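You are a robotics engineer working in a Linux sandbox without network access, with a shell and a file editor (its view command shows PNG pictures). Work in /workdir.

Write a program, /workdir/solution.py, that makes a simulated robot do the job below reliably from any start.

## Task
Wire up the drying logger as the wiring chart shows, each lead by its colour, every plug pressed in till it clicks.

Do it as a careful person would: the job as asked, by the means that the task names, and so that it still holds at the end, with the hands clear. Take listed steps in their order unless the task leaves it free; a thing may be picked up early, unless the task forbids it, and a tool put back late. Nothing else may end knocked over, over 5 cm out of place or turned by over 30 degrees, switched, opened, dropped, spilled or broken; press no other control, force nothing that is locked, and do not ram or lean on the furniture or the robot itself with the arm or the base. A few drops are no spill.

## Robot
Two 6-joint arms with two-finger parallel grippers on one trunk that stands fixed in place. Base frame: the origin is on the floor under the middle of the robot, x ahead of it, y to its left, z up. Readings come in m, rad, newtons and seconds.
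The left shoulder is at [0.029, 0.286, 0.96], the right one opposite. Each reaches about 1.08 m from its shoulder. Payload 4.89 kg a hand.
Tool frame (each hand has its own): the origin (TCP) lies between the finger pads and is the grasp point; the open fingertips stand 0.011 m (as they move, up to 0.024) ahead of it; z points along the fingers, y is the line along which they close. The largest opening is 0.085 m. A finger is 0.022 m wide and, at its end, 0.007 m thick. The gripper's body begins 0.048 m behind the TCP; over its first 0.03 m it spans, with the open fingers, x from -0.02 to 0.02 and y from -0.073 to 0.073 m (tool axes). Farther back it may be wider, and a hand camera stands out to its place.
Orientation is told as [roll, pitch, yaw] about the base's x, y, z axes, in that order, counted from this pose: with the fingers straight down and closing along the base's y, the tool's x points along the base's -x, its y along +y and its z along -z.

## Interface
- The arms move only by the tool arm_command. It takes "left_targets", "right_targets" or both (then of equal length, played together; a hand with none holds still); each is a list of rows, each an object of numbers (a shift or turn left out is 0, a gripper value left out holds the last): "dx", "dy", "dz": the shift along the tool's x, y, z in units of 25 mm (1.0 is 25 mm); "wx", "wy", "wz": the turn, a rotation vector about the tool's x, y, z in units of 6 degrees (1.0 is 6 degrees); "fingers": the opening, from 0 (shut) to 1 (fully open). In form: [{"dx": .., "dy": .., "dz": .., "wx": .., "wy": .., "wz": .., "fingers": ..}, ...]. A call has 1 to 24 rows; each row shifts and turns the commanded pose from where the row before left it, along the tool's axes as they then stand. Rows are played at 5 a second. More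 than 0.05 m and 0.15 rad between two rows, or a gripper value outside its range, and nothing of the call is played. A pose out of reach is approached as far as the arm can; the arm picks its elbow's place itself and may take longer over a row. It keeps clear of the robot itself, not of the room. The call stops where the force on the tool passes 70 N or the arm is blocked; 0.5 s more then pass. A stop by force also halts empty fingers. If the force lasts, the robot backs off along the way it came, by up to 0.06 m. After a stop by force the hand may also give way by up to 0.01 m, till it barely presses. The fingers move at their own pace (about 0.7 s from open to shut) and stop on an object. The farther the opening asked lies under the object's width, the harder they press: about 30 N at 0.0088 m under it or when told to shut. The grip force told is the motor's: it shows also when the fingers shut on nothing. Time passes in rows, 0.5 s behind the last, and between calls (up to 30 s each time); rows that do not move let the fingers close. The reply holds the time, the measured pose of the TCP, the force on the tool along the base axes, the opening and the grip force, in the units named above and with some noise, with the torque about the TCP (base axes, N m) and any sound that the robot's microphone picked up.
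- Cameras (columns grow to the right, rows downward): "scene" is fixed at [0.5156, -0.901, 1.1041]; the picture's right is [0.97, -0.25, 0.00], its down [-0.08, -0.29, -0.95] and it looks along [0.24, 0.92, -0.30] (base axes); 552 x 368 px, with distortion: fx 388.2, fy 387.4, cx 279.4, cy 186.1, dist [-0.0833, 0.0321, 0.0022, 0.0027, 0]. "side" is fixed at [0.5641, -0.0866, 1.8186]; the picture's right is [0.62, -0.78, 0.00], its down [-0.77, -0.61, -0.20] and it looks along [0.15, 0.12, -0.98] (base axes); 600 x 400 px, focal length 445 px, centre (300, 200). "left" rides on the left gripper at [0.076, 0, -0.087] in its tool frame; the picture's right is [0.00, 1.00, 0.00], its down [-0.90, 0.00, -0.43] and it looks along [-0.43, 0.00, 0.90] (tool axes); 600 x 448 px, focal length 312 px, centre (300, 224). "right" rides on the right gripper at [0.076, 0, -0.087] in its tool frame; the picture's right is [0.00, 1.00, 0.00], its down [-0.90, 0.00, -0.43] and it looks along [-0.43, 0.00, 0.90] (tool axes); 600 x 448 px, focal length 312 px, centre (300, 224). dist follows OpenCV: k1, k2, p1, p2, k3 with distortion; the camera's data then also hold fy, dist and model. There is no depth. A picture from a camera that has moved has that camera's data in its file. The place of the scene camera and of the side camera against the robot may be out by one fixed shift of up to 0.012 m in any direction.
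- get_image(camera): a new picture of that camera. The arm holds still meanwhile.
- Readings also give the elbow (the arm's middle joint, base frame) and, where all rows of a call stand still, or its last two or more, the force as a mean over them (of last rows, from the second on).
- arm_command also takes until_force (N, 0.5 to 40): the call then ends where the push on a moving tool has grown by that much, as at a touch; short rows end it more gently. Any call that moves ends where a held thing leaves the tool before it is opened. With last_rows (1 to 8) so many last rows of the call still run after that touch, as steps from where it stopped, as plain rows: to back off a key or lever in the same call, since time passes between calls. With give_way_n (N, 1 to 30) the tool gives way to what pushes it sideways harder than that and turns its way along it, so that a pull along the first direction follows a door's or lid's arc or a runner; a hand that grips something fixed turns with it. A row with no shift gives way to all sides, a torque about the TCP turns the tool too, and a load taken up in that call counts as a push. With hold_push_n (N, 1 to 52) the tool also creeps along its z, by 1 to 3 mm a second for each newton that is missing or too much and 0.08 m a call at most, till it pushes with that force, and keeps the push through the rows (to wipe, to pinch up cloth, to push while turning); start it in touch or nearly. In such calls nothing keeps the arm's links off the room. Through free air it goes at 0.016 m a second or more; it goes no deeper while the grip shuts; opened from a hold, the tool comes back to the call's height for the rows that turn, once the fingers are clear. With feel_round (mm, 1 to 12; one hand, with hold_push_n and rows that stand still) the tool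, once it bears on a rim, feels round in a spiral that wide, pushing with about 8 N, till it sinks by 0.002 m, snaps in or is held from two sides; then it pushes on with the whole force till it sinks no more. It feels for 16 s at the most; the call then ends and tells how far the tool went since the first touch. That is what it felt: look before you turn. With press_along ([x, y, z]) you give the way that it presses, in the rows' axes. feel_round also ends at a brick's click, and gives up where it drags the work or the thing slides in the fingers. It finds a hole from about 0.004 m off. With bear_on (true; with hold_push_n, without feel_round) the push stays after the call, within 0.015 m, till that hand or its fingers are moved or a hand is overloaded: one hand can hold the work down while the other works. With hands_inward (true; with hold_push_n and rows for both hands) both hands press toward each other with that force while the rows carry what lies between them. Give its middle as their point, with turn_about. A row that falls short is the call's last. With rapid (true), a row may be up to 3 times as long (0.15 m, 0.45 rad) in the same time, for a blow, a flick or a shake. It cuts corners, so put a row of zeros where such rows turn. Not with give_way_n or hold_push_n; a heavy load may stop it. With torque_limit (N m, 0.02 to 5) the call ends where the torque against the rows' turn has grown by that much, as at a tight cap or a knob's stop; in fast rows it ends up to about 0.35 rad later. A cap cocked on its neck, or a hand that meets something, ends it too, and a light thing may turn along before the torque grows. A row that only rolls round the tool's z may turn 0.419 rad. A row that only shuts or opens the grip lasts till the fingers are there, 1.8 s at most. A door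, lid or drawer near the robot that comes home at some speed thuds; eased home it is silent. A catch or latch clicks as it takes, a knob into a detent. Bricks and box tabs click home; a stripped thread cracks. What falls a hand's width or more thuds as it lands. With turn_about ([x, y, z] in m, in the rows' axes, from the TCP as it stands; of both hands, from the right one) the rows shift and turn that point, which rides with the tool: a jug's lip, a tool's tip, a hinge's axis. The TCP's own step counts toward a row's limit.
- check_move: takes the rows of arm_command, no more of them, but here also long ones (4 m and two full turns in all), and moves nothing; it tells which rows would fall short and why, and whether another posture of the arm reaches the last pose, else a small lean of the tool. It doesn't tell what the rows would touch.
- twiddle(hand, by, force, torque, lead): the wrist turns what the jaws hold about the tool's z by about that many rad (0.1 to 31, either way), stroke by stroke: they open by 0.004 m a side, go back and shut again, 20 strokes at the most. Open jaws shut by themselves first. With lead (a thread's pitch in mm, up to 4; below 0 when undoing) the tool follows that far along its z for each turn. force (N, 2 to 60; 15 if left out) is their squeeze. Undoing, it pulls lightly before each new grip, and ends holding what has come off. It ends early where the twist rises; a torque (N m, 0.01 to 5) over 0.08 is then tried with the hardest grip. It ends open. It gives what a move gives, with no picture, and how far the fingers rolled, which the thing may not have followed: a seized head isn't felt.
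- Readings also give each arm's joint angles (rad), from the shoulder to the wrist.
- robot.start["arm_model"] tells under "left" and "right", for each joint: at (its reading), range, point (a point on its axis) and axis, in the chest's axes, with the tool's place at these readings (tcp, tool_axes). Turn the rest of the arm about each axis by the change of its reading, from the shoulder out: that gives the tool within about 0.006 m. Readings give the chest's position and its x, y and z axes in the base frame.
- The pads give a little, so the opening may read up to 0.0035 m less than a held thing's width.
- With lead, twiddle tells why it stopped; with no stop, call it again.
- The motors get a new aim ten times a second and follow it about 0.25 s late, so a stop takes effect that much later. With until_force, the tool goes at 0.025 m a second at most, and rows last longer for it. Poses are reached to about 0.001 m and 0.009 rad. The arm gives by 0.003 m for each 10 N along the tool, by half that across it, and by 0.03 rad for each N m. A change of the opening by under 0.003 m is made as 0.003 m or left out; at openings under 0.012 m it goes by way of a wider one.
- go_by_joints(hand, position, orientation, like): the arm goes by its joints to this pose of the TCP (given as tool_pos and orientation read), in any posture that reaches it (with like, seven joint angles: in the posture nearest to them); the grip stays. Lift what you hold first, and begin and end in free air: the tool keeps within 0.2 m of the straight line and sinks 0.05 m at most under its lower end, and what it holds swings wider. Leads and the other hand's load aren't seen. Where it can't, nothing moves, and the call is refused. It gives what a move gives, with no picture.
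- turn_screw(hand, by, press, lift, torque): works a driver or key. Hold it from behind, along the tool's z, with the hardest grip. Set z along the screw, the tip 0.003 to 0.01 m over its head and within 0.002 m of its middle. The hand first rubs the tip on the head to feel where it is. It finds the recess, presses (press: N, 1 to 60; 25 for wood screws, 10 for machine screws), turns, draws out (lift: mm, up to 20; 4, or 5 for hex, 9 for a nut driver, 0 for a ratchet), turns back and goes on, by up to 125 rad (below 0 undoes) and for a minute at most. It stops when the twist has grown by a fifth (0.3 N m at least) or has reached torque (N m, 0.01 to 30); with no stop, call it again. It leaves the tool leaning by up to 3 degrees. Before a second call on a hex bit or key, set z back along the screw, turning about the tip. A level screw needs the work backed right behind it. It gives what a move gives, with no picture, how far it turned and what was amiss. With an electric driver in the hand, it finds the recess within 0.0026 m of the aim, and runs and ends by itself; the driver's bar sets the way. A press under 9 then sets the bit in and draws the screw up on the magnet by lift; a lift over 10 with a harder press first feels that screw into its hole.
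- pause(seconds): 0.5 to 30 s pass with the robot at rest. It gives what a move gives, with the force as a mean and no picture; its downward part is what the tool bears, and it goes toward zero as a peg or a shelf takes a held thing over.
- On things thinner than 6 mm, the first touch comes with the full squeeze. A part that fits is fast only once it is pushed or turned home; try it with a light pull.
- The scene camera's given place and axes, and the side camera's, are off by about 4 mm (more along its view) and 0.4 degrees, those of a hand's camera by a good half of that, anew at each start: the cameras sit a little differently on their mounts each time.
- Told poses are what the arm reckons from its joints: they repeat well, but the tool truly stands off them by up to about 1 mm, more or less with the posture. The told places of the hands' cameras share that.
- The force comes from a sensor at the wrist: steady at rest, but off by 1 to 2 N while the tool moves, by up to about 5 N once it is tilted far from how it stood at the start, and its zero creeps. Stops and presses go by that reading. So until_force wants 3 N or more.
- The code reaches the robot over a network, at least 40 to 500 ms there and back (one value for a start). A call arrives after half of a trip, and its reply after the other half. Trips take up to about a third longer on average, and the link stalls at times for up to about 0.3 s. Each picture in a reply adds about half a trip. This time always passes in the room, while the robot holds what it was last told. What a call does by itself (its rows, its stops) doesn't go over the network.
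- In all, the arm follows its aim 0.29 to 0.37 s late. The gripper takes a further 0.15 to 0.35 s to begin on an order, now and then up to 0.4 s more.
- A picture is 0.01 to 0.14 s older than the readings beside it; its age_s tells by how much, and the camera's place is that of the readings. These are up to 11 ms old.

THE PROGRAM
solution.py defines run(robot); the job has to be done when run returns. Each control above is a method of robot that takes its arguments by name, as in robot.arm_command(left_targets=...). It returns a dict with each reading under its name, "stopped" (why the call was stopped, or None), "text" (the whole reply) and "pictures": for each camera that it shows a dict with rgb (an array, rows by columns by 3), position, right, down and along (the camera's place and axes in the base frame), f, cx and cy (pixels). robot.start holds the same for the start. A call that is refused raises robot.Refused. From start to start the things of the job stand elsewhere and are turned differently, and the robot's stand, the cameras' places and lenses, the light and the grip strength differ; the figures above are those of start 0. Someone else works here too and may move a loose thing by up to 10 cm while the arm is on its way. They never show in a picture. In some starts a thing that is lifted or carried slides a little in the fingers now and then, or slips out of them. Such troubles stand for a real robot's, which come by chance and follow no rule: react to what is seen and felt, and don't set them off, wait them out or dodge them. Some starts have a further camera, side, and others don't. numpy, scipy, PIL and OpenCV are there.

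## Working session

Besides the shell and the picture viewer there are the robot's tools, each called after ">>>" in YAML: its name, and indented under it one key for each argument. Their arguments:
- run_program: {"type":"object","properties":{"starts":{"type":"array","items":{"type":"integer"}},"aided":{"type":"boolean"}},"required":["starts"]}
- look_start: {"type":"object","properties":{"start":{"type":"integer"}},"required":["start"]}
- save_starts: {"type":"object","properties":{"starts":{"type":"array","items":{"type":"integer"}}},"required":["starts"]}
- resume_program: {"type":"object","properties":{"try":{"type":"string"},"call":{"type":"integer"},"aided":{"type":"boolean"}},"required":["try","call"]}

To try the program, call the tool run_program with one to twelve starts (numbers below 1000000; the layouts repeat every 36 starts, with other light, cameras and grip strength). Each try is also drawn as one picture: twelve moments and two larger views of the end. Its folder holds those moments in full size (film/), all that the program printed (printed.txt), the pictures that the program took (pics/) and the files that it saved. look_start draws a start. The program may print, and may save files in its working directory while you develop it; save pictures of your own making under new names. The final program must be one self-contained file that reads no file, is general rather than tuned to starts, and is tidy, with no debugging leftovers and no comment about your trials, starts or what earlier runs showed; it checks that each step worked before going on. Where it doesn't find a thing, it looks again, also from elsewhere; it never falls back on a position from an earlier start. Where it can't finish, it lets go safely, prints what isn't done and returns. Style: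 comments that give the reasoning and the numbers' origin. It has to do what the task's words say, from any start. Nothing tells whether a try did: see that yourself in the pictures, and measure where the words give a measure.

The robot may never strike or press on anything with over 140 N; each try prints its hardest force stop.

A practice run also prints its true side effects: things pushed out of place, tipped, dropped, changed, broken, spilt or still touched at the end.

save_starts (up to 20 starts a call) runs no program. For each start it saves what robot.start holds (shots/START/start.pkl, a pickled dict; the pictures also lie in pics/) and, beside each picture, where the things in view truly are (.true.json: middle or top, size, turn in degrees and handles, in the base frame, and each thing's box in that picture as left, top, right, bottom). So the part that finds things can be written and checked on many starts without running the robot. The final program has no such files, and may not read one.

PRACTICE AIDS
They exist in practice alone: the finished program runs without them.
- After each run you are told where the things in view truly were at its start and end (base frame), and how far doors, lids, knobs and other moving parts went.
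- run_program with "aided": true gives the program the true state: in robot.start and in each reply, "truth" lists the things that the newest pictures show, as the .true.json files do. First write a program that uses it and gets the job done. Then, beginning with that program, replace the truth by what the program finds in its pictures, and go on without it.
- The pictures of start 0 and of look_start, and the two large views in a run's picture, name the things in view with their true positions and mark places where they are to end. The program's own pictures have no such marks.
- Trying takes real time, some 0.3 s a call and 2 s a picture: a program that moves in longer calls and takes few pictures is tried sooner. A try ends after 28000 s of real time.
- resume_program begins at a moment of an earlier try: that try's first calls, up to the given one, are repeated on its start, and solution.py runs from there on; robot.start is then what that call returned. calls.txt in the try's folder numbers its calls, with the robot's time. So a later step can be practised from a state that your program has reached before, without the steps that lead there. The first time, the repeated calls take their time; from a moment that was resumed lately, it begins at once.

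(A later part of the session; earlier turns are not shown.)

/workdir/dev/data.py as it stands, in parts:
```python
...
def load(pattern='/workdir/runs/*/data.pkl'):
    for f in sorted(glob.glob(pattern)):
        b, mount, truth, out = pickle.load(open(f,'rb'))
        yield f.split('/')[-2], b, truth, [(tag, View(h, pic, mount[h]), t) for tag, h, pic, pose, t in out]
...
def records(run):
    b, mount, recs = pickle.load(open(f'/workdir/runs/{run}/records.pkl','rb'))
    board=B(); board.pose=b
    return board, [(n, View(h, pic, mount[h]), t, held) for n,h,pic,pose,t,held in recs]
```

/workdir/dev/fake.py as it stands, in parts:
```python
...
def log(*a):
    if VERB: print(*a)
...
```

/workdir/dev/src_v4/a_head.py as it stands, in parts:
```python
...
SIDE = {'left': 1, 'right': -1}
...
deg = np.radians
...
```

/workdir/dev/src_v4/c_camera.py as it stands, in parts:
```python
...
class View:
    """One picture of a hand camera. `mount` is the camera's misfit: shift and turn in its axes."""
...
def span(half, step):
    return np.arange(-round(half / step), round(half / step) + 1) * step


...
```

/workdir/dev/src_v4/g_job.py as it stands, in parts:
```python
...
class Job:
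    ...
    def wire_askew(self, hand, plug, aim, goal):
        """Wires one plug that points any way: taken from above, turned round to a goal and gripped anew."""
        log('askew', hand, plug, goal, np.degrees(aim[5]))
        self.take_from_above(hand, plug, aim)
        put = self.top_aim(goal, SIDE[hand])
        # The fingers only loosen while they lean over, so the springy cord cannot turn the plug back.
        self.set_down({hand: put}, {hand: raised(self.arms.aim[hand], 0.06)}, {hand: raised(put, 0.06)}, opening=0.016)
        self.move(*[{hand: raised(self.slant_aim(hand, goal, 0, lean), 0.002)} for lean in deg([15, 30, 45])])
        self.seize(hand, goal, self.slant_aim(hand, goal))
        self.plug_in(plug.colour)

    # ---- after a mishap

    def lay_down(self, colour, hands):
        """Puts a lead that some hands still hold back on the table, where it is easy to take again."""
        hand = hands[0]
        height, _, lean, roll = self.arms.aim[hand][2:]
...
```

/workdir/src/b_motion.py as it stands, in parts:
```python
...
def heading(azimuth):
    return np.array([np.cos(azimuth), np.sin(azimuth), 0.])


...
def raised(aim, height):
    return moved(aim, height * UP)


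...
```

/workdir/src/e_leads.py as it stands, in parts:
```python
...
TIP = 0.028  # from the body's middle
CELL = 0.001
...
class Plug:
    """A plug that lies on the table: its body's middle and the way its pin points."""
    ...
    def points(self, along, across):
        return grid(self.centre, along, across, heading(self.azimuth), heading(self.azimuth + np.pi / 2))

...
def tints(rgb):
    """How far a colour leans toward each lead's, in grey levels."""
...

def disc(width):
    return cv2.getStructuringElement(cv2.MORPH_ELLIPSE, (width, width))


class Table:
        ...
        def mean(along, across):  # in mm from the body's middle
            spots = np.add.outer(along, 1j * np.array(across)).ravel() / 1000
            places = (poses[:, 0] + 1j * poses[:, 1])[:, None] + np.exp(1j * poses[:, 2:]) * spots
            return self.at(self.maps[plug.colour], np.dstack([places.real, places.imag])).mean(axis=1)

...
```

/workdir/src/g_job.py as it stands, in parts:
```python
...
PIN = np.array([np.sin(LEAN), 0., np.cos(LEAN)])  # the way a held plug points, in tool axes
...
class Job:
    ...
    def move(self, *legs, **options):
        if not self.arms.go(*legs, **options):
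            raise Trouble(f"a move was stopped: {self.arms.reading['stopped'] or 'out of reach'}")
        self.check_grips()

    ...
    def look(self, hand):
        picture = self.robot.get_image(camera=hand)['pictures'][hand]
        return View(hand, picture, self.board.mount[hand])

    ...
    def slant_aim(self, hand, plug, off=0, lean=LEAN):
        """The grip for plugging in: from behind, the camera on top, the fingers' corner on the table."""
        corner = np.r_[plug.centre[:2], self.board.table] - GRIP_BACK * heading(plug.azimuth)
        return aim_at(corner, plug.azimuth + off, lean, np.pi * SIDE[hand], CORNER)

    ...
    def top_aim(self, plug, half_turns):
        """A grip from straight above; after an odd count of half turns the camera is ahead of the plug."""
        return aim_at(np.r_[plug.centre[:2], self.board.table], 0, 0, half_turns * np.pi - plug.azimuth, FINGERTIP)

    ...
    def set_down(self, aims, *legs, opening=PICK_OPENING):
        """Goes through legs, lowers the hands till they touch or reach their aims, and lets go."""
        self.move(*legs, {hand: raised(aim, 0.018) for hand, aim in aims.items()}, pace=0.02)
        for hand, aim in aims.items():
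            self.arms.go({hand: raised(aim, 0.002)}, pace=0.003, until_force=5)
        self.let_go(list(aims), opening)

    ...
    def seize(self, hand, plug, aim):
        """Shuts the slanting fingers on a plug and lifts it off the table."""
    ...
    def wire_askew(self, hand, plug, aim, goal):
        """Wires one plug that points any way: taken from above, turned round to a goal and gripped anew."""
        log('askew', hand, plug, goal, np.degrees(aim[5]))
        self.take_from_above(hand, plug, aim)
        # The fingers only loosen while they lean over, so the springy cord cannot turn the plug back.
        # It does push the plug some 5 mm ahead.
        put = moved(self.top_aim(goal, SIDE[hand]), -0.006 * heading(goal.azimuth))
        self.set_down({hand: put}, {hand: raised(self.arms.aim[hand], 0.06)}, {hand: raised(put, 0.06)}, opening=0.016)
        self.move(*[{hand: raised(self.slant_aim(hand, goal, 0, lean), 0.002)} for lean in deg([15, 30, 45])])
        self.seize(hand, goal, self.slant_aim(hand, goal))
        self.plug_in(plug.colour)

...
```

>>> run_program:
  starts: [1,2,4,7]
  aided: true

```text
start 1: the program ran to its end; ended at 596 s after 320 calls; force stops 0; side effects: none; picture: runs/028_start1/film.png
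truly, at the start (base frame, m): green lead middle [0.684, 0.167, 0.743]; green plug middle [0.802, 0.164, 0.746], turned -106.0 degrees; green plug middle [0.787, 0.11, 0.746], turned -106.0 degrees; blue lead middle [0.646, 0.314, 0.743]; blue plug middle [0.763, 0.33, 0.746], turned -96.0 degrees; blue plug middle [0.757, 0.274, 0.746], turned -96.0 degrees; white lead middle [0.665, -0.053, 0.743]; white plug middle [0.782, -0.036, 0.746], turned -96.0 degrees; white plug middle [0.776, -0.092, 0.746], turned -96.0 degrees; yellow lead middle [0.7, -0.351, 0.743]; yellow plug middle [0.815, -0.325, 0.746], turned -91.0 degrees; yellow plug middle [0.813, -0.381, 0.746], turned -91.0 degrees; red lead middle [0.632, -0.187, 0.742]; red plug middle [0.743, -0.147, 0.746], turned -84.0 degrees; red plug middle [0.749, -0.203, 0.746], turned -84.0 degrees
truly, at the end (base frame, m): green lead middle [0.684, 0.167, 0.743]; green plug middle [0.802, 0.164, 0.746], turned -106.0 degrees; green plug middle [0.787, 0.11, 0.746], turned -106.0 degrees; blue lead middle [0.646, 0.314, 0.743]; blue plug middle [0.763, 0.33, 0.746], turned -96.0 degrees; blue plug middle [0.757, 0.274, 0.746], turned -96.0 degrees; white lead middle [0.665, -0.053, 0.743]; white plug middle [0.782, -0.036, 0.746], turned -96.0 degrees; white plug middle [0.776, -0.092, 0.746], turned -96.0 degrees; yellow lead middle [0.685, -0.271, 0.743]; yellow plug middle [0.772, -0.158, 0.747], turned -57.0 degrees; yellow plug middle [0.811, -0.376, 0.747], turned -126.0 degrees; red lead middle [0.632, -0.187, 0.743]; red plug middle [0.744, -0.144, 0.747], turned -81.0 degrees; red plug middle [0.749, -0.203, 0.747], turned -84.0 degrees
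Not done: the green lead's plug in BOOK; the green lead's plug in IN 1; the blue lead's plug in AIR; the blue lead's plug in IN 4; the white lead's plug in IN 3; the white lead's plug in DRIP; the yellow lead's plug in OUT 1; the yellow lead's plug in FAN; the red lead's plug in OUT 2; the red lead's plug in ALARM.

start 2: the program ran to its end; ended at 744 s after 381 calls; force stops 0; side effects: none; picture: runs/028_start2/film.png
truly, at the start (base frame, m): green lead middle [0.634, 0.134, 0.744]; green plug middle [0.752, 0.149, 0.747], turned -98.0 degrees; green plug middle [0.744, 0.091, 0.746], turned -97.0 degrees; blue lead middle [0.654, 0.268, 0.743]; blue plug middle [0.77, 0.287, 0.746], turned -95.0 degrees; blue plug middle [0.765, 0.231, 0.746], turned -95.0 degrees; white lead middle [0.711, 0.088, 0.743]; white plug middle [0.824, 0.055, 0.746], turned -120.0 degrees; white plug middle [0.796, 0.007, 0.746], turned -120.0 degrees; yellow lead middle [0.615, -0.272, 0.742]; yellow plug middle [0.733, -0.263, 0.746], turned -100.0 degrees; yellow plug middle [0.724, -0.318, 0.746], turned -100.0 degrees; red lead middle [0.614, -0.085, 0.742]; red plug middle [0.731, -0.098, 0.746], turned -110.0 degrees; red plug middle [0.712, -0.15, 0.746], turned -110.0 degrees
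truly, at the end (base frame, m): green lead middle [0.922, 0.237, 0.861]; green plug middle [0.885, 0.33, 0.8], turned -145.0 degrees; green plug middle [0.885, 0.115, 0.801], turned 103.0 degrees; blue lead middle [0.901, 0.14, 0.817]; blue plug middle [0.885, 0.215, 0.802], turned -113.0 degrees; blue plug middle [0.885, 0.001, 0.801], turned 95.0 degrees; white lead middle [0.815, -0.095, 0.767]; white plug middle [0.841, 0.053, 0.747], turned -20.0 degrees; white plug middle [0.885, -0.16, 0.797], turned 102.0 degrees; yellow lead middle [0.615, -0.272, 0.742]; yellow plug middle [0.733, -0.263, 0.746], turned -100.0 degrees; yellow plug middle [0.724, -0.318, 0.746], turned -100.0 degrees; red lead middle [0.614, -0.085, 0.742]; red plug middle [0.731, -0.098, 0.747], turned -110.0 degrees; red plug middle [0.712, -0.15, 0.746], turned -110.0 degrees
Trying again: a move was stopped: stopped in row 4 (left hand): the held thing left the tool; the commanded pose is now the measured one.
Trying again: a move was stopped: stopped in row 4 (left hand): the held thing left the tool; the commanded pose is now the measured one.
Trying again: a white plug is not where it was.
Trying again: the left hand missed its plug.
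Trying again: a white plug is not where it was.
Trying again: a white plug is not where it was.
Trying again: a white plug is not where it was.
Trying again: a white plug is not where it was.
Trying again: a white plug is not where it was.
Trying again: a white plug is not where it was.
Trying again: a white plug is not where it was.
Trying again: a white plug is not where it was.
Not done: the green lead's plug in BOOK did not click; the blue lead's plug in AIR did not click; the white lead's plug in IN 3; the yellow lead's plug in OUT 1; the yellow lead's plug in FAN; the red lead's plug in OUT 2; the red lead's plug in ALARM.

start 4: the program ran to its end; ended at 1095 s after 551 calls; force stops 0; side effects: none; picture: runs/028_start4/film.png
truly, at the start (base frame, m): green lead middle [0.64, 0.182, 0.743]; green plug middle [0.757, 0.169, 0.746], turned -110.0 degrees; green plug middle [0.738, 0.116, 0.746], turned -110.0 degrees; blue lead middle [0.681, 0.327, 0.743]; blue plug middle [0.79, 0.371, 0.746], turned -82.0 degrees; blue plug middle [0.798, 0.316, 0.746], turned -82.0 degrees; white lead middle [0.683, -0.013, 0.743]; white plug middle [0.798, -0.037, 0.746], turned -115.0 degrees; white plug middle [0.774, -0.088, 0.746], turned -115.0 degrees; yellow lead middle [0.695, -0.364, 0.743]; yellow plug middle [0.808, -0.329, 0.746], turned -87.0 degrees; yellow plug middle [0.811, -0.385, 0.746], turned -87.0 degrees; red lead middle [0.7, -0.194, 0.743]; red plug middle [0.818, -0.192, 0.746], turned -103.0 degrees; red plug middle [0.806, -0.247, 0.746], turned -103.0 degrees
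truly, at the end (base frame, m): green lead middle [0.641, 0.2, 0.743]; green plug middle [0.769, 0.173, 0.747], turned -106.0 degrees; green plug middle [0.727, 0.205, 0.747], turned -77.0 degrees; blue lead middle [0.886, 0.13, 0.815]; blue plug middle [0.885, 0.215, 0.797], turned -151.0 degrees; blue plug middle [0.885, 0.001, 0.801], turned 84.0 degrees; white lead middle [0.897, -0.098, 0.84]; white plug middle [0.885, 0.039, 0.801], turned 82.0 degrees; white plug middle [0.885, -0.16, 0.797], turned -148.0 degrees; yellow lead middle [0.889, -0.18, 0.818]; yellow plug middle [0.885, -0.037, 0.801], turned 76.0 degrees; yellow plug middle [0.885, -0.255, 0.797], turned -57.0 degrees; red lead middle [0.648, -0.235, 0.743]; red plug middle [0.718, -0.193, 0.746], turned -90.0 degrees; red plug middle [0.8, -0.246, 0.747], turned -93.0 degrees
Trying again: the left hand missed its plug.
Trying again: the left hand missed its plug.
Trying again: the left hand missed its plug.
Trying again: a plug did not find its hole.
Trying again: the right hand has lost its plug.
Not done: the green lead's plug in BOOK; the green lead's plug in IN 1; the red lead's plug in OUT 2; the red lead's plug in ALARM.

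start 7: the program ran to its end; ended at 1154 s after 575 calls; force stops 0; side effects: none; picture: runs/028_start7/film.png
truly, at the start (base frame, m): green lead middle [0.673, 0.107, 0.743]; green plug middle [0.786, 0.137, 0.746], turned -89.0 degrees; green plug middle [0.788, 0.082, 0.746], turned -89.0 degrees; blue lead middle [0.674, 0.295, 0.743]; blue plug middle [0.787, 0.329, 0.746], turned -87.0 degrees; blue plug middle [0.79, 0.273, 0.746], turned -87.0 degrees; white lead middle [0.678, -0.105, 0.743]; white plug middle [0.76, -0.02, 0.746], turned -57.0 degrees; white plug middle [0.79, -0.067, 0.746], turned -57.0 degrees; yellow lead middle [0.646, -0.381, 0.743]; yellow plug middle [0.719, -0.288, 0.746], turned -52.0 degrees; yellow plug middle [0.753, -0.332, 0.746], turned -52.0 degrees; red lead middle [0.701, -0.227, 0.743]; red plug middle [0.802, -0.173, 0.746], turned -70.0 degrees; red plug middle [0.821, -0.225, 0.746], turned -70.0 degrees
truly, at the end (base frame, m): green lead middle [0.921, 0.239, 0.862]; green plug middle [0.885, 0.33, 0.797], turned -133.0 degrees; green plug middle [0.885, 0.115, 0.801], turned 103.0 degrees; blue lead middle [0.882, 0.145, 0.819]; blue plug middle [0.885, 0.215, 0.801], turned -20.0 degrees; blue plug middle [0.885, 0.001, 0.801], turned 103.0 degrees; white lead middle [0.676, -0.103, 0.743]; white plug middle [0.76, -0.02, 0.747], turned -57.0 degrees; white plug middle [0.79, -0.067, 0.747], turned -59.0 degrees; yellow lead middle [0.872, -0.166, 0.817]; yellow plug middle [0.885, -0.037, 0.801], turned 71.0 degrees; yellow plug middle [0.885, -0.255, 0.797], turned 34.0 degrees; red lead middle [0.636, -0.134, 0.745]; red plug middle [0.696, -0.194, 0.747], turned -90.0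 degrees; red plug middle [0.722, -0.182, 0.746], turned -100.0 degrees
Trying again: a plug did not find its hole.
Trying again: a move was stopped: stopped in row 4 (left hand): the held thing left the tool; the commanded pose is now the measured one.
Trying again: the left hand missed its plug.
Trying again: the left hand missed its plug.
Trying again: the left hand missed its plug.
Trying again: the left hand missed its plug.
Not done: the blue lead's plug in AIR did not click; the white lead's plug in IN 3; the white lead's plug in DRIP; the red lead's plug in OUT 2; the red lead's plug in ALARM.
```

```bash
cd /workdir; grep -v 'ring \|^plugs\|--- step' runs/028_start1/log.txt | cut -c1-160 | head -18; echo ======; grep -v 'ring \|^plugs\|--- step' runs/028_start2/log.txt | cut -c1-150 | head -120
```

```text
board [ 0.8852  0.0198  0.7402 -0.003 ] score 0.7844748 57 11
shift right y(0.8142,-0.3252)@0 -> y(0.7552,-0.1462)@0
   [27] sight right y(0.8122,-0.3245)@0 crowd 0 score 0.93/1.15 err [-0.8  0.5] 1 90
  top grip 0.0 0.002 height 0.001811437236539204
  grip 0.0128 25.5
shift right y(0.7752,-0.1617)@34 -> y(0.7552,-0.1462)@0
   [46] sight right y(0.7738,-0.1630)@34 crowd 1 score 0.85/1.08 err [-0.4  0.3] 2 90
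  top grip -0.004 0.005 height 0.0049113079874547605
  grip 0.0128 25.5
shift right y(0.7732,-0.1617)@34 -> y(0.7552,-0.1462)@0
   [65] sight right y(0.7717,-0.1634)@34 crowd 3 score 0.81/1.08 err [-0.7  0.1] 1 90
  top grip -0.004 0.005 height 0.004411061238544622
  grip 0.0128 25.7
shift right y(0.7722,-0.1607)@34 -> y(0.7552,-0.1462)@0
   [84] sight right y(0.7711,-0.1616)@34 crowd 10 score 0.83/1.06 err [-0.4 -0.3] 1 90
  top grip -0.004 0.005 height 0.005311014238654321
  grip 0.0128 25.5
shift right y(0.7727,-0.1607)@34 -> y(0.7552,-0.1462)@0
======
board [0.8855 0.0199 0.7405 0.0001] score 0.7120205 62 11
shift left b(0.7650,0.2314)@-6 -> b(0.7155,-0.0121)@0
   [33] sight left b(0.7632,0.2312)@-6 crowd 12 score 0.98/0.76 err [0.2 0.1] -1 90
  top grip -0.004 0.005 height 0.0052494994409644224
  grip 0.0128 44.0
askew right b(0.7205,-0.0106)@-40 b(0.7155,-0.0121)@0 -140.00000000000006
   [55] sight right b(0.7201,-0.0115)@-42 crowd 0 score 0.87/0.59 err [ 0.9 -0.2] -1 90
  top grip 0.0 0.002 height 0.002049793189764948
  grip 0.0128 43.3
pick right b(0.7155,-0.0121)@0 off 0 floor 0.3
  grip 0.0132 41.8
   [70] inhand right along 5.1 across -1.2 side 1.1 tilt 7 97.0
  push right 5 [-1.2  4.5  3.3] 0.4 
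  push right 5 [ 0.1 -0.   0.4] 0.1 
  push right 5 [-1.3 -0.6  0.1] -0.1 
  push right 5 [1.4 0.2 0.4] 0.3 
  push right 5 [-3.5  0.2  0.1] 0.2 
  push right 5 [3.9 0.4 0.1] -0.1 
  push right 5 [-0.7  2.2  0.2] -0.1 
  push right 5 [-0.1 -1.7 -6. ] -0.8 
  bear right 9.3 5.3 0.0128  [-2.9  1.4]
  bear right 6.9 10.7 0.0128  [-2.   1.2]
  bear right 2.1 12.9 0.0128 snap [-1.   2.1]
  bear right 1.8 21.8 0.0128  [-3.6  0. ]
askew left b(0.7445,0.2434)@116 b(0.7555,0.2079)@10 64.00000000000004
   [107] sight left b(0.7432,0.2435)@116 crowd 0 score 0.74/0.64 err [ 0.1 -0.4] -1 90
  top grip 0.0 0.002 height 0.0025494759409722123
  grip 0.0128 44.0
pick left b(0.7555,0.2079)@10 off 0 floor 0.4
  grip 0.0132 44.4
   [122] inhand left along -10.5 across -0.4 side 0.7 tilt 1 -114.0
  push left 5 [  0.4   4.4 -11.1] 2.7 
  push left 5 [-1.   0.7 -5.9] -1.5 
  push left 11 [-0.9  0.4 -7.5] 5.4 
  bear left 6.8 12.2 0.0128  [-1.2 -0.4]
  bear left 6.6 22.3 0.0128  [-2.6 -0.4]
  bear left 6.5 32.6 0.0128  [-1.1 -1.3]
  bear left 6.4 40.5 0.0128  [-1.1  1.4]
  bear left 6.2 50.4 0.0128  [0.5 0.6]
   [135] 255.1 stopped stopped in row 4 (left hand): the held thing left the tool; the commanded pose is now the measured one heard None 0.024 0.0244
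TROUBLE blue a move was stopped: stopped in row 4 (left hand): the held thing left the tool; the commanded pose is now the measured one
askew right g(0.7430,0.0904)@-10 g(0.7155,0.2024)@0 -170.0
   [152] sight right g(0.7429,0.0908)@-8 crowd 0 score 0.98/0.54 err [ 0.9 -0.3] -1 90
  top grip 0.0 0.002 height 0.001349793189764914
  grip 0.0128 44.2
pick right g(0.7155,0.2024)@0 off 0 floor 0.7
  grip 0.0128 44.1
   [167] inhand right along 0.2 across 0.6 side -0.2 tilt 1 102.0
  push right 5 [-0.8  4.2 -1.2] -0.1 
  push right 5 [-0.6 -0.  -4.5] 0.7 
  push right 11 [-0.5 -0.  -7.2] 5.1 
  bear right 7.3 11.6 0.0128  [-1.7 -1.1]
  bear right 6.0 17.4 0.0128  [-2.2 -1.9]
  bear right 1.5 18.7 0.0128 snap [0.1 0.1]
  bear right 1.2 27.2 0.0128  [2.6 1.5]
askew left g(0.7855,0.1579)@-152 g(0.7555,0.2224)@10 -28.000000000000014
   [187] sight left g(0.7840,0.1594)@-144 crowd 10 score 0.87/0.61 err [ 0.  -1.4] 36 69
  top grip 0.004 0.005 height 0.004849452440980118
  grip 0.0128 44.1
pick left g(0.7555,0.2224)@10 off 0 floor 0.5
  grip 0.0132 43.4
   [203] inhand left along -7.9 across -1.2 side 1.0 tilt 1 -144.0
  push left 5 [ 0.4  3.6 -9.5] 3.5 
  push left 5 [-0.4  0.2 -2.7] -0.1 
  push left 11 [-0.5  0.2 -7.7] 5.7 
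  bear left 6.2 13.3 0.0128  [-1.6 -0.5]
  bear left 4.6 20.7 0.0128  [-1.6 -0.7]
  bear left 4.5 32.0 0.0128  [0.8 0.6]
  bear left 4.4 40.5 0.0128  [-1.7 -1.5]
  bear left 4.3 50.6 0.0128  [-1.9  0.3]
   [216] 434.9 stopped stopped in row 4 (left hand): the held thing left the tool; the commanded pose is now the measured one heard None 0.0212 0.0236
TROUBLE green a move was stopped: stopped in row 4 (left hand): the held thing left the tool; the commanded pose is now the measured one
askew right w(0.7965,0.0054)@-32 w(0.7555,-0.0406)@0 -148.00000000000003
   [226] sight right w(0.7948,0.0067)@-30 crowd 0 score 0.91/1.08 err [0.6 0. ] 0 90
  top grip 0.0 0.002 height 0.001849687440337755
  grip 0.0128 43.1
pick right w(0.7555,-0.0406)@0 off 0 floor 0.1
  grip 0.0132 44.0
   [241] inhand right along 4.7 across -0.4 side 0.8 tilt 4 101.0
  push right 5 [-0.2  4.4  2.9] -0.3 
  push right 5 [-0.6  0.8  0.1] -0.5 
  push right 5 [-2.1 -1.4 -0. ] -0.4 
  push right 5 [ 2.1  0.2 -0.1] -0.6 
  push right 5 [-3.4  0.   0.2] -0.8 
  push right 5 [3.6 0.3 0.1] -0.5 
  push right 5 [0.2 1.7 0.1] -0.3 
  push right 5 [-0.  -1.9 -7.1] 0.2 
  bear right 7.8 7.8 0.0128  [-0.9  0.6]
  bear right 3.1 8.9 0.0128 snap [-0.8  0.3]
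  bear right 1.9 16.9 0.0128  [-1.2  1.4]
askew left w(0.8405,0.0509)@74 w(0.7555,-0.0406)@0 105.99999999999997
TROUBLE white a white plug is not where it was
askew left w(0.8405,0.0499)@72 w(0.7555,-0.0406)@0 108.0
   [284] sight left w(0.8384,0.0479)@74 crowd 0 score 0.35/0.68 err [-3.7  0.7] 4 90
  top grip 0.0 0.002 height 0.019450674428822756
  grip 0.0 35.3
TROUBLE white the left hand missed its plug
askew left w(0.8405,0.0509)@74 w(0.7555,-0.0406)@0 105.99999999999997
TROUBLE white a white plug is not where it was
askew left w(0.8405,0.0509)@74 w(0.7555,-0.0406)@0 105.99999999999997
TROUBLE white a white plug is not where it was
askew left w(0.8405,0.0499)@72 w(0.7555,-0.0406)@0 108.0
TROUBLE white a white plug is not where it was
askew left w(0.8395,0.0479)@74 w(0.7555,-0.0406)@0 105.99999999999997
TROUBLE white a white plug is not where it was
askew left w(0.8405,0.0504)@74 w(0.7555,-0.0406)@0 105.99999999999997
TROUBLE white a white plug is not where it was
askew left w(0.8405,0.0494)@72 w(0.7555,-0.0406)@0 108.0
TROUBLE white a white plug is not where it was
askew left w(0.8395,0.0459)@72 w(0.7555,-0.0406)@0 108.0
TROUBLE white a white plug is not where it was
askew left w(0.8400,0.0494)@72 w(0.7555,-0.0406)@0 108.0
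TROUBLE white a white plug is not where it was
plugged 5 3 {'blue': 3, 'green': 2, 'white': 11, 'red': 0, 'yellow': 0} 744.0
```

```bash
cd /workdir && for n in 4 7; do grep -v 'ring \|^plugs\|--- step\| push \| bear \|rock' runs/028_start$n/log.txt | cut -c1-130 | sed 's/height 0.00\(..\).*/h \1/' | grep -v 'sight'; echo =====; done
```

```text
board [ 0.8851  0.0194  0.7399 -0.0011] score 0.78989816 61 11
shift right r(0.8166,-0.1916)@-10 -> r(0.7551,-0.1531)@0
  top grip 0.0 0.002 h 20
  grip 0.0129 35.8
shift right y(0.8066,-0.3301)@4 -> y(0.7551,-0.1466)@0
  top grip 0.0 0.002 h 13
  grip 0.0129 35.8
askew left y(0.7546,-0.1316)@50 y(0.7551,-0.1466)@0 130.0
  top grip 0.004 0.005 h 93
  grip 0.0124 35.9
pick left y(0.7551,-0.1466)@0 off 0 floor 7.1
  grip 0.0 25.8
TROUBLE yellow the left hand missed its plug
askew left y(0.7626,-0.1466)@28 y(0.7151,-0.1266)@10 152.0
  top grip 0.004 0.005 height 0.013270238440283078
  grip 0.0 26.5
TROUBLE yellow the left hand missed its plug
askew left y(0.7621,-0.1446)@28 y(0.7151,-0.1266)@10 152.0
  top grip 0.004 0.005 height 0.011770379440048107
  grip 0.0 25.5
TROUBLE yellow the left hand missed its plug
shift left b(0.7981,0.3159)@8 -> b(0.7551,0.0674)@0
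  top grip 0.0 0.002 h 09
  grip 0.0129 35.1
shift right w(0.7971,-0.0356)@-22 -> w(0.7551,-0.0611)@0
  top grip 0.0 0.002 h 18
  grip 0.0129 35.4
askew right b(0.7591,0.0669)@-40 b(0.7551,0.0674)@0 -140.00000000000006
  top grip 0.0 0.002 h 21
  grip 0.0129 36.8
pick right b(0.7551,0.0674)@0 off 0 floor 0.4
  grip 0.0131 35.7
   [189] inhand right along 4.9 across -0.4 side 1.8 tilt 7 84.0
askew left b(0.7896,0.2879)@112 b(0.7551,0.0674)@0 68.00000000000004
  top grip 0.0 0.002 h 17
  grip 0.0129 35.9
pick left b(0.7551,0.0674)@0 off 0 floor 4.1
  grip 0.0129 35.5
   [241] inhand left along 1.5 across 0.7 side 1.5 tilt 8 -151.0
  SHOULDER left [-0.2  0.  27.9] [2.2 1.8 2. ] 0.0097
askew left w(0.7566,-0.0606)@-10 w(0.7551,-0.0611)@0 190.0
  top grip 0.0 0.002 h 11
  grip 0.0129 35.9
pick left w(0.7551,-0.0611)@0 off 0 floor 0.7
  grip 0.0129 36.0
   [296] inhand left along -4.6 across -0.1 side 1.9 tilt 1 82.0
askew right w(0.7956,-0.1051)@-72 w(0.7551,-0.0611)@0 -108.00000000000007
  top grip 0.0 0.002 h 19
  grip 0.0129 36.4
pick right w(0.7551,-0.0611)@0 off 0 floor 0.5
  grip 0.0131 36.1
   [339] inhand right along 7.3 across -0.3 side 2.5 tilt 11 67.0
TROUBLE white a plug did not find its hole
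askew right w(0.7381,-0.0241)@44 w(0.7551,-0.0611)@0 136.0
  top grip 0.0 0.002 h 14
  grip 0.0129 35.8
pick right w(0.7551,-0.0611)@0 off 0 floor 0.5
  grip 0.0129 36.2
   [400] inhand right along -7.7 across 0.5 side -0.1 tilt 1 -149.0
  SHOULDER right [ 0.5 -0.2 39.2] [ 1.5 -0.9 -1.1] 0.0053
askew right g(0.7371,0.1159)@-22 g(0.7151,0.2019)@0 -158.00000000000003
  top grip 0.0 0.002 h 16
  grip 0.0129 35.5
pick right g(0.7151,0.2019)@0 off 0 floor 3.3
  grip 0.0108 36.1
TROUBLE green the right hand has lost its plug
askew left y(0.7611,-0.1431)@32 y(0.7551,-0.1066)@0 148.0
  top grip 0.004 0.005 h 60
  grip 0.0129 35.8
pick left y(0.7551,-0.1066)@0 off 0 floor 0.9
  grip 0.0131 33.9
   [481] inhand left along 4.4 across -0.4 side -0.3 tilt 3 76.0
askew right y(0.7936,-0.3311)@-102 y(0.7551,-0.1066)@0 -78.00000000000001
  top grip 0.0 0.002 h 21
  grip 0.0129 36.0
pick right y(0.7551,-0.1066)@0 off 0 floor 1.3
  grip 0.0129 34.9
   [519] inhand right along 1.1 across 2.3 side -0.4 tilt 3 -56.0
shift right r(0.7751,-0.1666)@0 -> r(0.7151,-0.1931)@0
  top grip 0.0 0.002 h 21
  grip 0.0129 35.4
plugged 6 6 {'blue': 3, 'green': 1, 'white': 4, 'red': 2, 'yellow': 6} 1095.4
=====
board [ 0.8849  0.0202  0.7394 -0.0004] score 0.71249205 67 11
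shift right r(0.8014,-0.1723)@22 -> r(0.7149,-0.1923)@0
  top grip 0.0 0.002 h 14
  grip 0.0129 31.4
askew left r(0.7214,-0.1878)@16 r(0.7149,-0.1923)@0 164.0
  top grip 0.0 0.002 h 12
  grip 0.0129 31.0
pick left r(0.7149,-0.1923)@0 off 0 floor 1.0
  grip 0.0129 30.9
   [60] inhand left along 7.6 across -0.7 side -1.9 tilt 10 86.0
TROUBLE red a plug did not find its hole
shift right r(0.8139,-0.2318)@-40 -> r(0.7149,-0.1923)@0
  top grip 0.0 0.002 h 19
  grip 0.0129 30.6
shift left b(0.7889,0.2732)@0 -> b(0.7549,0.0282)@0
  top grip 0.0 0.002 h 13
  grip 0.0129 30.6
askew right b(0.7629,0.0327)@-44 b(0.7549,0.0282)@0 -136.00000000000006
  top grip 0.0 0.002 h 17
  grip 0.0129 30.8
pick right b(0.7549,0.0282)@0 off 0 floor 0.7
  grip 0.0129 29.8
   [167] inhand right along 3.6 across -0.0 side -0.3 tilt 2 104.0
askew left b(0.7644,0.2772)@108 b(0.7549,0.1882)@0 72.0
  top grip 0.0 0.002 h 19
  grip 0.0129 31.3
pick left b(0.7549,0.1882)@0 off 0 floor 1.0
  grip 0.0129 31.3
   [206] inhand left along -17.8 across -0.8 side -0.0 tilt 1 -114.0
   [218] 424.6 stopped stopped in row 4 (left hand): the held thing left the tool; the commanded pose is now the measured one hear
TROUBLE blue a move was stopped: stopped in row 4 (left hand): the held thing left the tool; the commanded pose is now the measure
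EMPTY {'AIR'}
askew left b(0.8089,0.2412)@62 b(0.7549,0.1882)@0 117.99999999999999
  top grip 0.0 0.002 h 16
  grip 0.0129 30.9
pick left b(0.7549,0.1882)@0 off 0 floor 0.9
  grip 0.0129 30.8
   [248] inhand left along -4.5 across -0.1 side 0.1 tilt 1 -30.0
   [262] 520.7 stopped stopped in row 1 (left hand): the held thing left the tool; the commanded pose is now the measured one hear
  SHOULDER left [ 2.   0.5 31. ] [ 0.5 -1.  -1.8] 0.0092
  SHOULDER left [ 0.3 -0.7 38.3] [ 1.1 -0.5 -3.6] 0.0052
  SHOULDER left [-0.2  0.4 29.6] [-0.4 -0.5 -3.1] 0.0089
NO CLICK left
CAUGHT [-0.1 -1.7 -9.5] [-1.2  0.6 -1.2] stopped in row 3 (left hand): the force on the tool changed by as much as was asked; the 
askew right g(0.7859,0.0812)@-2 g(0.7149,0.2027)@0 -178.0
  top grip 0.0 0.002 h 08
  grip 0.0129 31.1
pick right g(0.7149,0.2027)@0 off 0 floor 0.5
  grip 0.0129 30.9
   [317] inhand right along 1.7 across 0.1 side 0.1 tilt 1 101.0
askew left g(0.7964,0.1577)@-136 g(0.7549,0.2227)@10 -44.000000000000014
  top grip 0.0 0.002 h 25
  grip 0.0129 31.4
pick left g(0.7549,0.2227)@10 off 0 floor 1.0
  grip 0.0133 30.9
   [357] inhand left along 5.2 across -0.9 side -0.9 tilt 5 -132.0
  SHOULDER left [ 1.5 -0.3 27.8] [ 0.7 -1.8 -2.8] 0.0081
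shift right y(0.7164,-0.2888)@40 -> y(0.7549,-0.1458)@0
  top grip 0.0 0.002 h 12
  grip 0.0129 30.6
askew left y(0.7554,-0.1473)@12 y(0.7549,-0.1458)@0 168.0
  top grip 0.0 0.002 h 09
  grip 0.0129 30.6
pick left y(0.7549,-0.1458)@0 off 0 floor 0.8
  grip 0.0129 30.8
   [433] inhand left along -5.7 across -1.4 side 0.1 tilt 1 73.0
askew right y(0.7749,-0.3508)@-130 y(0.7549,-0.1458)@0 -49.99999999999999
  top grip 0.0 0.002 h 21
  grip 0.0129 31.2
pick right y(0.7549,-0.1458)@0 off 0 floor 0.5
  grip 0.0129 30.8
   [472] inhand right along -3.7 across 4.2 side -0.3 tilt 20 38.0
askew left r(0.7174,-0.1913)@-18 r(0.7549,-0.1523)@0 197.99999999999997
  top grip 0.004 0.005 height 0.01346679742370116
  grip 0.0 24.7
TROUBLE red the left hand missed its plug
askew left r(0.7179,-0.1918)@-18 r(0.7549,-0.1523)@0 197.99999999999997
  top grip 0.004 0.005 height 0.013466985422604494
  grip 0.0 24.8
TROUBLE red the left hand missed its plug
askew left r(0.7179,-0.1918)@-16 r(0.7549,-0.1523)@0 195.99999999999997
  top grip -0.004 0.005 height 0.011866926673138156
  grip 0.0 24.3
TROUBLE red the left hand missed its plug
askew left r(0.7194,-0.1858)@-16 r(0.7549,-0.1523)@0 196.0
  top grip -0.004 0.005 height 0.012366785673655123
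  grip 0.0 24.5
TROUBLE red the left hand missed its plug
plugged 6 5 {'blue': 4, 'green': 2, 'white': 0, 'red': 7, 'yellow': 3} 1154.2
=====
```

```bash
cd /workdir && python - <<'E'
def sub(path, old, new, count=1):
    s=open(path).read(); assert s.count(old)>=1, (path, old); open(path,'w').write(s.replace(old,new) if count==0 else s.replace(old,new,count))
e='src/e_leads.py'; g='src/g_job.py'
sub(e,'''def disc(width):''','''def slide(view, plug):
    """How far a plug between loosened fingers lies ahead of its supposed place, by its body's front end."""
    along = span(0.04, CELL)
    filled = tints(view.sample(plug.points(along, span(0.005, CELL)))[0])[plug.colour].mean(axis=1)
    return along[ndimage.correlate1d(filled, np.repeat([1, -2.], [16, 8]), origin=4).argmax()] - 0.0145


def disc(width):''')
s=open(g).read()
old=s[s.index("        # The fingers only loosen while they lean over"):s.index("        self.seize(hand, goal, self.slant_aim(hand, goal))")]
sub(g,old,'''        put = self.top_aim(goal, SIDE[hand])
        # The fingers only loosen while they lean over, so the springy cord cannot turn the plug back.
        self.set_down({hand: put}, {hand: raised(self.arms.aim[hand], 0.06)}, {hand: raised(put, 0.06)}, opening=0.016)
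        self.move(*[{hand: raised(self.slant_aim(hand, goal, 0, lean), 0.002)} for lean in deg([15, 30, 45])])
        for _ in range(5):  # it does push or pull the plug lengthwise, and the fingers follow
            ahead = slide(self.look(hand), goal)
            log('  slide', ahead)
            goal = Plug(goal.colour, goal.centre + ahead * heading(goal.azimuth), goal.azimuth)
            self.move({hand: raised(self.slant_aim(hand, goal), 0.002)}, pace=0.005)
            if abs(ahead) < 0.002:
                break
''')
E
cat > /tmp/q.py <<'E'
import sys; sys.argv=['x']
exec(open('/workdir/dev/t_decide.py').read().split("if __name__")[0])
class Rot:
    """a view turned so that the held plug lies level"""
    def __init__(s,v,tip,axes): s.v,s.tip,s.way,s.side=v,tip,axes@PIN,axes[:,1]; s.up=np.cross(s.side,s.way); s.up*=np.sign(s.up@axes[:,0])
    def sample(s,p): return s.v.sample(s.tip+(p[...,0:1]-TIP)*s.way+p[...,1:2]*s.side)
for f in sorted(glob.glob('/workdir/runs/028_*'))+sorted(glob.glob('/workdir/runs/021_*'))[:2]:
    pose,mount,rec=pickle.load(open(f+'/records.pkl','rb')); L=open(f+'/log.txt').read(); out=''
    for n,hand,pic,(place,axes),truth,held in rec:
        m=re.search(rf'\[{n}\] inhand \w+ along (\S+)',L)
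        if hand in held and m:
            tip=place+axes@held[hand]; t=min((t for t in truth if 'plug' in t['name']),key=lambda t:np.linalg.norm(t['centre']-tip)); c=t['name'][:-5]
            out+=' %s %s/%.1f'%(c[0],m.group(1),1000*slide(Rot(View(hand,pic,mount[hand]),tip,axes),Plug(c,[0,0,0.],0)))
    print(f[-8:],out)
E
python /tmp/q.py
```

```text
8_start1 
8_start2  b 5.1/6.5 b -10.5/-27.5 g 0.2/1.5 g -7.9/-7.5 w 4.7/6.5
8_start4  b 4.9/7.5 b 1.5/4.5 w -4.6/-31.5 w 7.3/-21.5 w -7.7/-30.5 y 4.4/8.5 y 1.1/10.5
8_start7  r 7.6/10.5 b 3.6/6.5 b -17.8/-29.5 b -4.5/-26.5 g 1.7/4.5 g 5.2/6.5 y -5.7/-4.5 y -3.7/-0.5
_start75  w 1.7/-24.5 w 1.8/-26.5 r 1.0/5.5 r 0.7/2.5 y 1.7/5.5 y 1.0/4.5 b 2.0/5.5 b 3.3/5.5 g 1.2/3.5 g 0.8/3.5
_start78  w 2.7/-24.5 w 0.4/-26.5 g 1.3/3.5 g -0.2/1.5 b 2.3/4.5 b 1.6/3.5 r 3.3/5.5 r 2.8/4.5 y 1.1/5.5 y 2.4/5.5
```

```bash
cd /workdir && ls && wc -l src/* && cat dev/build.sh && cat src/a_head* src/b_motion*
```

```text
__pycache__
dev
log.txt
pics
runs
shots
solution.py
src
start0
v
   27 src/a_head.py
  193 src/b_motion.py
   56 src/c_camera.py
   93 src/d_board.py
  221 src/e_leads.py
  722 src/g_job.py
 1312 total
#!/bin/bash
# dev: with logging (and extra files); final: without
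cd /workdir
if [ "$1" = final ]; then cat src/*.py | grep -v 'log(' > solution.py; else cat src/*.py dev/aided.py "$@" > solution.py; fi
python -m py_compile solution.py && wc -l solution.py
"""Wires up the drying logger: five leads, ten plugs.

The hand cameras find the row of sockets and the leads. Each hand takes one plug of a lead, so the
cord never drags. The fingers lean by 45 degrees as they grip; half a turn of the wrist then swings
the pin from level to straight down. The pin is felt into its hole and pressed till it clicks.
Plugs that lie crowded, crossed or out of reach are first moved to a better place.

Lengths are in metres, angles in radians, forces in newtons, places in the base frame.
"""
import itertools
from functools import partial

import cv2
import numpy as np
from scipy import ndimage
from scipy.optimize import least_squares
from scipy.spatial.transform import Rotation

SIDE = {'left': 1, 'right': -1}
OTHER = {'left': 'right', 'right': 'left'}
UP = np.array([0., 0., 1.])
deg = np.radians


class Trouble(Exception):
    """A step did not work."""


# ---------------------------------------------------------------- arms

FINGERS_DOWN = np.diag([-1., 1., -1.])
FULL_OPENING = 0.085
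ROLL_LIMIT = 3.03  # just short of the last joint's range of 3.054 in the arm model


def turn(axis, angle):
    return cv2.Rodrigues(np.multiply(axis, angle, dtype=float))[0]


def heading(azimuth):
    return np.array([np.cos(azimuth), np.sin(azimuth), 0.])


def wrap(angle):
    return (angle + np.pi) % (2 * np.pi) - np.pi


def axes_of(aim):
    """Tool axes of an aim [x, y, z, azimuth, lean, roll].

    The fingers lean from straight down toward the azimuth. At roll 0 the camera rides under the
    leaning hand, at roll +-pi on top of it. Aims are interpolated number by number, so the sign
    of the roll decides which way round the wrist goes.
    """
    azimuth, lean, roll = aim[3:]
    return turn(UP, azimuth) @ turn([0, -1, 0], lean) @ FINGERS_DOWN @ turn(UP, roll)


def aim_at(place, azimuth, lean, roll, point=(0., 0., 0.)):
    """The aim that puts a point given in tool axes at a place."""
    aim = np.r_[place, azimuth, lean, roll].astype(float)
    aim[:3] -= axes_of(aim) @ point
    return aim


def moved(aim, shift):
    return aim + np.r_[shift, 0, 0, 0]


def raised(aim, height):
    return moved(aim, height * UP)


class Posture:
    """Where the links of an arm are at an aim, in closed form; lengths from the arm model."""

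    def __init__(self, hand, aim):
        mirror = np.array([1., SIDE[hand], 1.])
        aim = aim * np.r_[mirror, SIDE[hand], 1, SIDE[hand]]  # the right arm mirrors the left
        tcp, (x, y, z) = aim[:3], axes_of(aim).T
        shoulder = np.array([0.06, 0.42, 0.96])
        wrist = tcp - 0.242 * z
        dx, dy = (wrist - shoulder)[:2]
        plane = np.arctan2(dy, dx) + np.arcsin(0.134 / np.hypot(dx, dy))
        outward = heading(plane + np.pi / 2)
        link = np.cross(z, outward)
        self.bend = np.linalg.norm(link)  # 0 at the wrist's singularity
        link /= self.bend
        unrolled = axes_of(aim * [1, 1, 1, 1, 1, 0])[:, 1]
        self.roll = np.arctan2(-unrolled @ link, unrolled @ np.cross(link, z)) - aim[5]
        knuckle = wrist - 0.1 * link
        forearm = knuckle + 0.127 * outward
        self.stretch = np.linalg.norm(forearm - shoulder)
        way = (forearm - shoulder) / self.stretch
        along = min(0.425, (0.425 ** 2 - 0.392 ** 2 + self.stretch ** 2) / (2 * self.stretch))
        elbow = shoulder + along * way + np.sqrt(0.425 ** 2 - along ** 2) * np.cross(way, outward)
        # Balls that cover the hand (opened a third) and the arm; radii estimated from pictures.
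        balls = [(tcp + 0.004 * z, 0.03), (tcp - 0.05 * z, 0.05), (tcp - 0.1 * z, 0.05),
                 (tcp + 0.085 * x - 0.098 * z, 0.034), (tcp + 0.05 * x - 0.11 * z, 0.025),
                 (tcp - 0.15 * z, 0.045), (tcp - 0.2 * z, 0.045), (wrist - 0.015 * z, 0.058),
                 (wrist - 0.05 * link, 0.048), (knuckle - 0.015 * link, 0.058),
                 (knuckle + 0.06 * outward, 0.048), (forearm - 0.015 * outward, 0.058)]
        balls += [(forearm + k * (elbow - forearm), 0.055) for k in np.linspace(0.15, 1, 6)]
        self.centres = np.array([centre for centre, _ in balls]) * mirror
        self.radii = np.array([radius for _, radius in balls])

    def reachable(self):
        """Short of the full stretch of 0.817 m, off the wrist's singularity and within the roll's range."""
        return self.stretch < 0.805 and self.bend > 0.3 and abs(self.roll) < ROLL_LIMIT

    def gap(self, other):
        apart = np.linalg.norm(self.centres[:, None] - other.centres[None], axis=2)
        return (apart - self.radii[:, None] - other.radii[None]).min()


def within_reach(hand, aim):
    """The aim, drawn toward the robot and rolled back as far as the arm's length and its last joint ask."""
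    for _ in range(4):
        aim = moved(aim, [min(0.81 - Posture(hand, aim).stretch, 0), 0, 0])
    roll = Posture(hand, aim).roll
    return aim + [0, 0, 0, 0, 0, SIDE[hand] * (roll - np.clip(roll, -ROLL_LIMIT, ROLL_LIMIT))]


class Arms:
    """Moves the two hands along aims and keeps the newest readings."""

    def __init__(self, robot):
        self.robot = robot
        self.reading = robot.start
        self.clicks = 0
        self.sprung = {hand: np.zeros(3) for hand in SIDE}  # how far the commanded pose is ahead in a push
        self.aim = {}
        for hand in SIDE:  # the hands start with their fingers down
            place, axes = self.pose(hand)
            self.aim[hand] = np.r_[place, np.arctan2(-axes[0, 1], axes[1, 1]), 0, 0]

    def pose(self, hand):
        told = Rotation.from_euler('xyz', self.reading[hand + '_orientation']).as_matrix()
        return np.array(self.reading[hand + '_tool_pos']), told @ FINGERS_DOWN

    def point(self, hand, in_tool):
        place, axes = self.pose(hand)
        return place + axes @ in_tool

    def force(self, hand):
        return np.array(self.reading[hand + '_ft_force'])

    def opening(self, hand):
        return self.reading[hand + '_gripper_width']

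    def path(self, legs, pace=0.04):
        """Both hands' aims, row by row, through legs; a leg is {hand: aim}, pace a row's length."""
        steps = [dict(self.aim)]
        for leg in legs:
            start = steps[-1]
            change = {hand: leg.get(hand, aim) - aim for hand, aim in start.items()}
            count = int(np.ceil(max(max(np.linalg.norm(c[:3]) / pace, np.abs(c[3:]).sum() / 0.13)
                                    for c in change.values())))
            steps += [{hand: start[hand] + change[hand] * k / count for hand in SIDE} for k in range(1, count + 1)]
        return steps

    def go(self, *legs, pace=0.04, fingers=None, **options):
        """Goes through legs and tells whether it got to their end.

        The rows start from the measured pose, which takes out what earlier moves left over.
        """
        steps = [{hand: within_reach(hand, aim) for hand, aim in step.items()} for step in self.path(legs, pace)]
        rows = {hand: [] for hand in SIDE if any(hand in leg for leg in legs)}
        poses = {hand: (self.pose(hand)[0] + self.sprung[hand], self.pose(hand)[1]) for hand in rows}
        for step in steps[1:] or steps:
            spins = {hand: Rotation.from_matrix(poses[hand][1].T @ axes_of(step[hand])).as_rotvec() for hand in rows}
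            shifts = {hand: step[hand][:3] - poses[hand][0] for hand in rows}
            # A row may hold 0.05 m and 0.15 rad at the most.
            parts = 1 + int(max(max(np.linalg.norm(shifts[h]) / 0.049, np.linalg.norm(spins[h]) / 0.148) for h in rows))
            for hand, _ in itertools.product(rows, range(parts)):
                place, axes = poses[hand]
                rows[hand].append(row_of(axes.T @ shifts[hand] / parts, spins[hand] / parts, fingers))
                poses[hand] = place + shifts[hand] / parts, axes @ turn(spins[hand], 1 / parts)
        # To fall a little short of the end does no harm.
        done = self.play(rows, **options) or not self.reading['stopped'] and self.distance(steps[-1]) < 0.02
        self.aim = steps[-1] if done else min(steps, key=self.distance)
        self.sprung.update({hand: np.zeros(3) for hand in rows})
        return done

    def distance(self, aims):
        """How far the hands stand from some aims; a turn counts with a lever of 0.1 m."""
        return sum(np.linalg.norm(aim[:3] - self.pose(hand)[0]) + 0.1 * np.linalg.norm(axes_of(aim) - self.pose(hand)[1])
                   for hand, aim in aims.items())

    def nudge(self, hand, shift, pace=0.002, **options):
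        """Shifts the commanded pose, so that a push which the tool has built up stays."""
        count = 1 + int(np.linalg.norm(shift) / pace)
        place, axes = self.pose(hand)
        done = self.play({hand: [row_of(axes.T @ shift / count, np.zeros(3))] * count}, **options)
        self.aim[hand] = np.r_[self.pose(hand)[0], self.aim[hand][3:]]
        # After a stop by force the hand gives way, and the commanded pose with it.
        self.sprung[hand] = place + self.sprung[hand] + shift - self.pose(hand)[0] if done else np.zeros(3)
        return done

    def grip(self, hands, opening):
        self.play({hand: [{'fingers': opening / FULL_OPENING}] for hand in hands})

    def play(self, rows, **options):
        for first in range(0, len(next(iter(rows.values()))), 24):
            part = {hand + '_targets': some[first:first + 24] for hand, some in rows.items()}
            try:
                self.reading = self.robot.arm_command(**part, **options)
            except self.robot.Refused as refusal:
                raise Trouble(f'a move was refused: {refusal}') from refusal
            self.clicks += any(sound in str(self.reading.get('heard')) for sound in ('snap', 'click'))
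            if self.reading['stopped'] or 'out of reach' in self.reading['text']:
                return False
        return True


def row_of(shift, spin, opening=None):
    row = dict(zip(('dx', 'dy', 'dz', 'wx', 'wy', 'wz'), map(float, np.r_[shift / 0.025, spin / deg(6)])))
    if opening is not None:
        row['fingers'] = opening / FULL_OPENING
    return row
```

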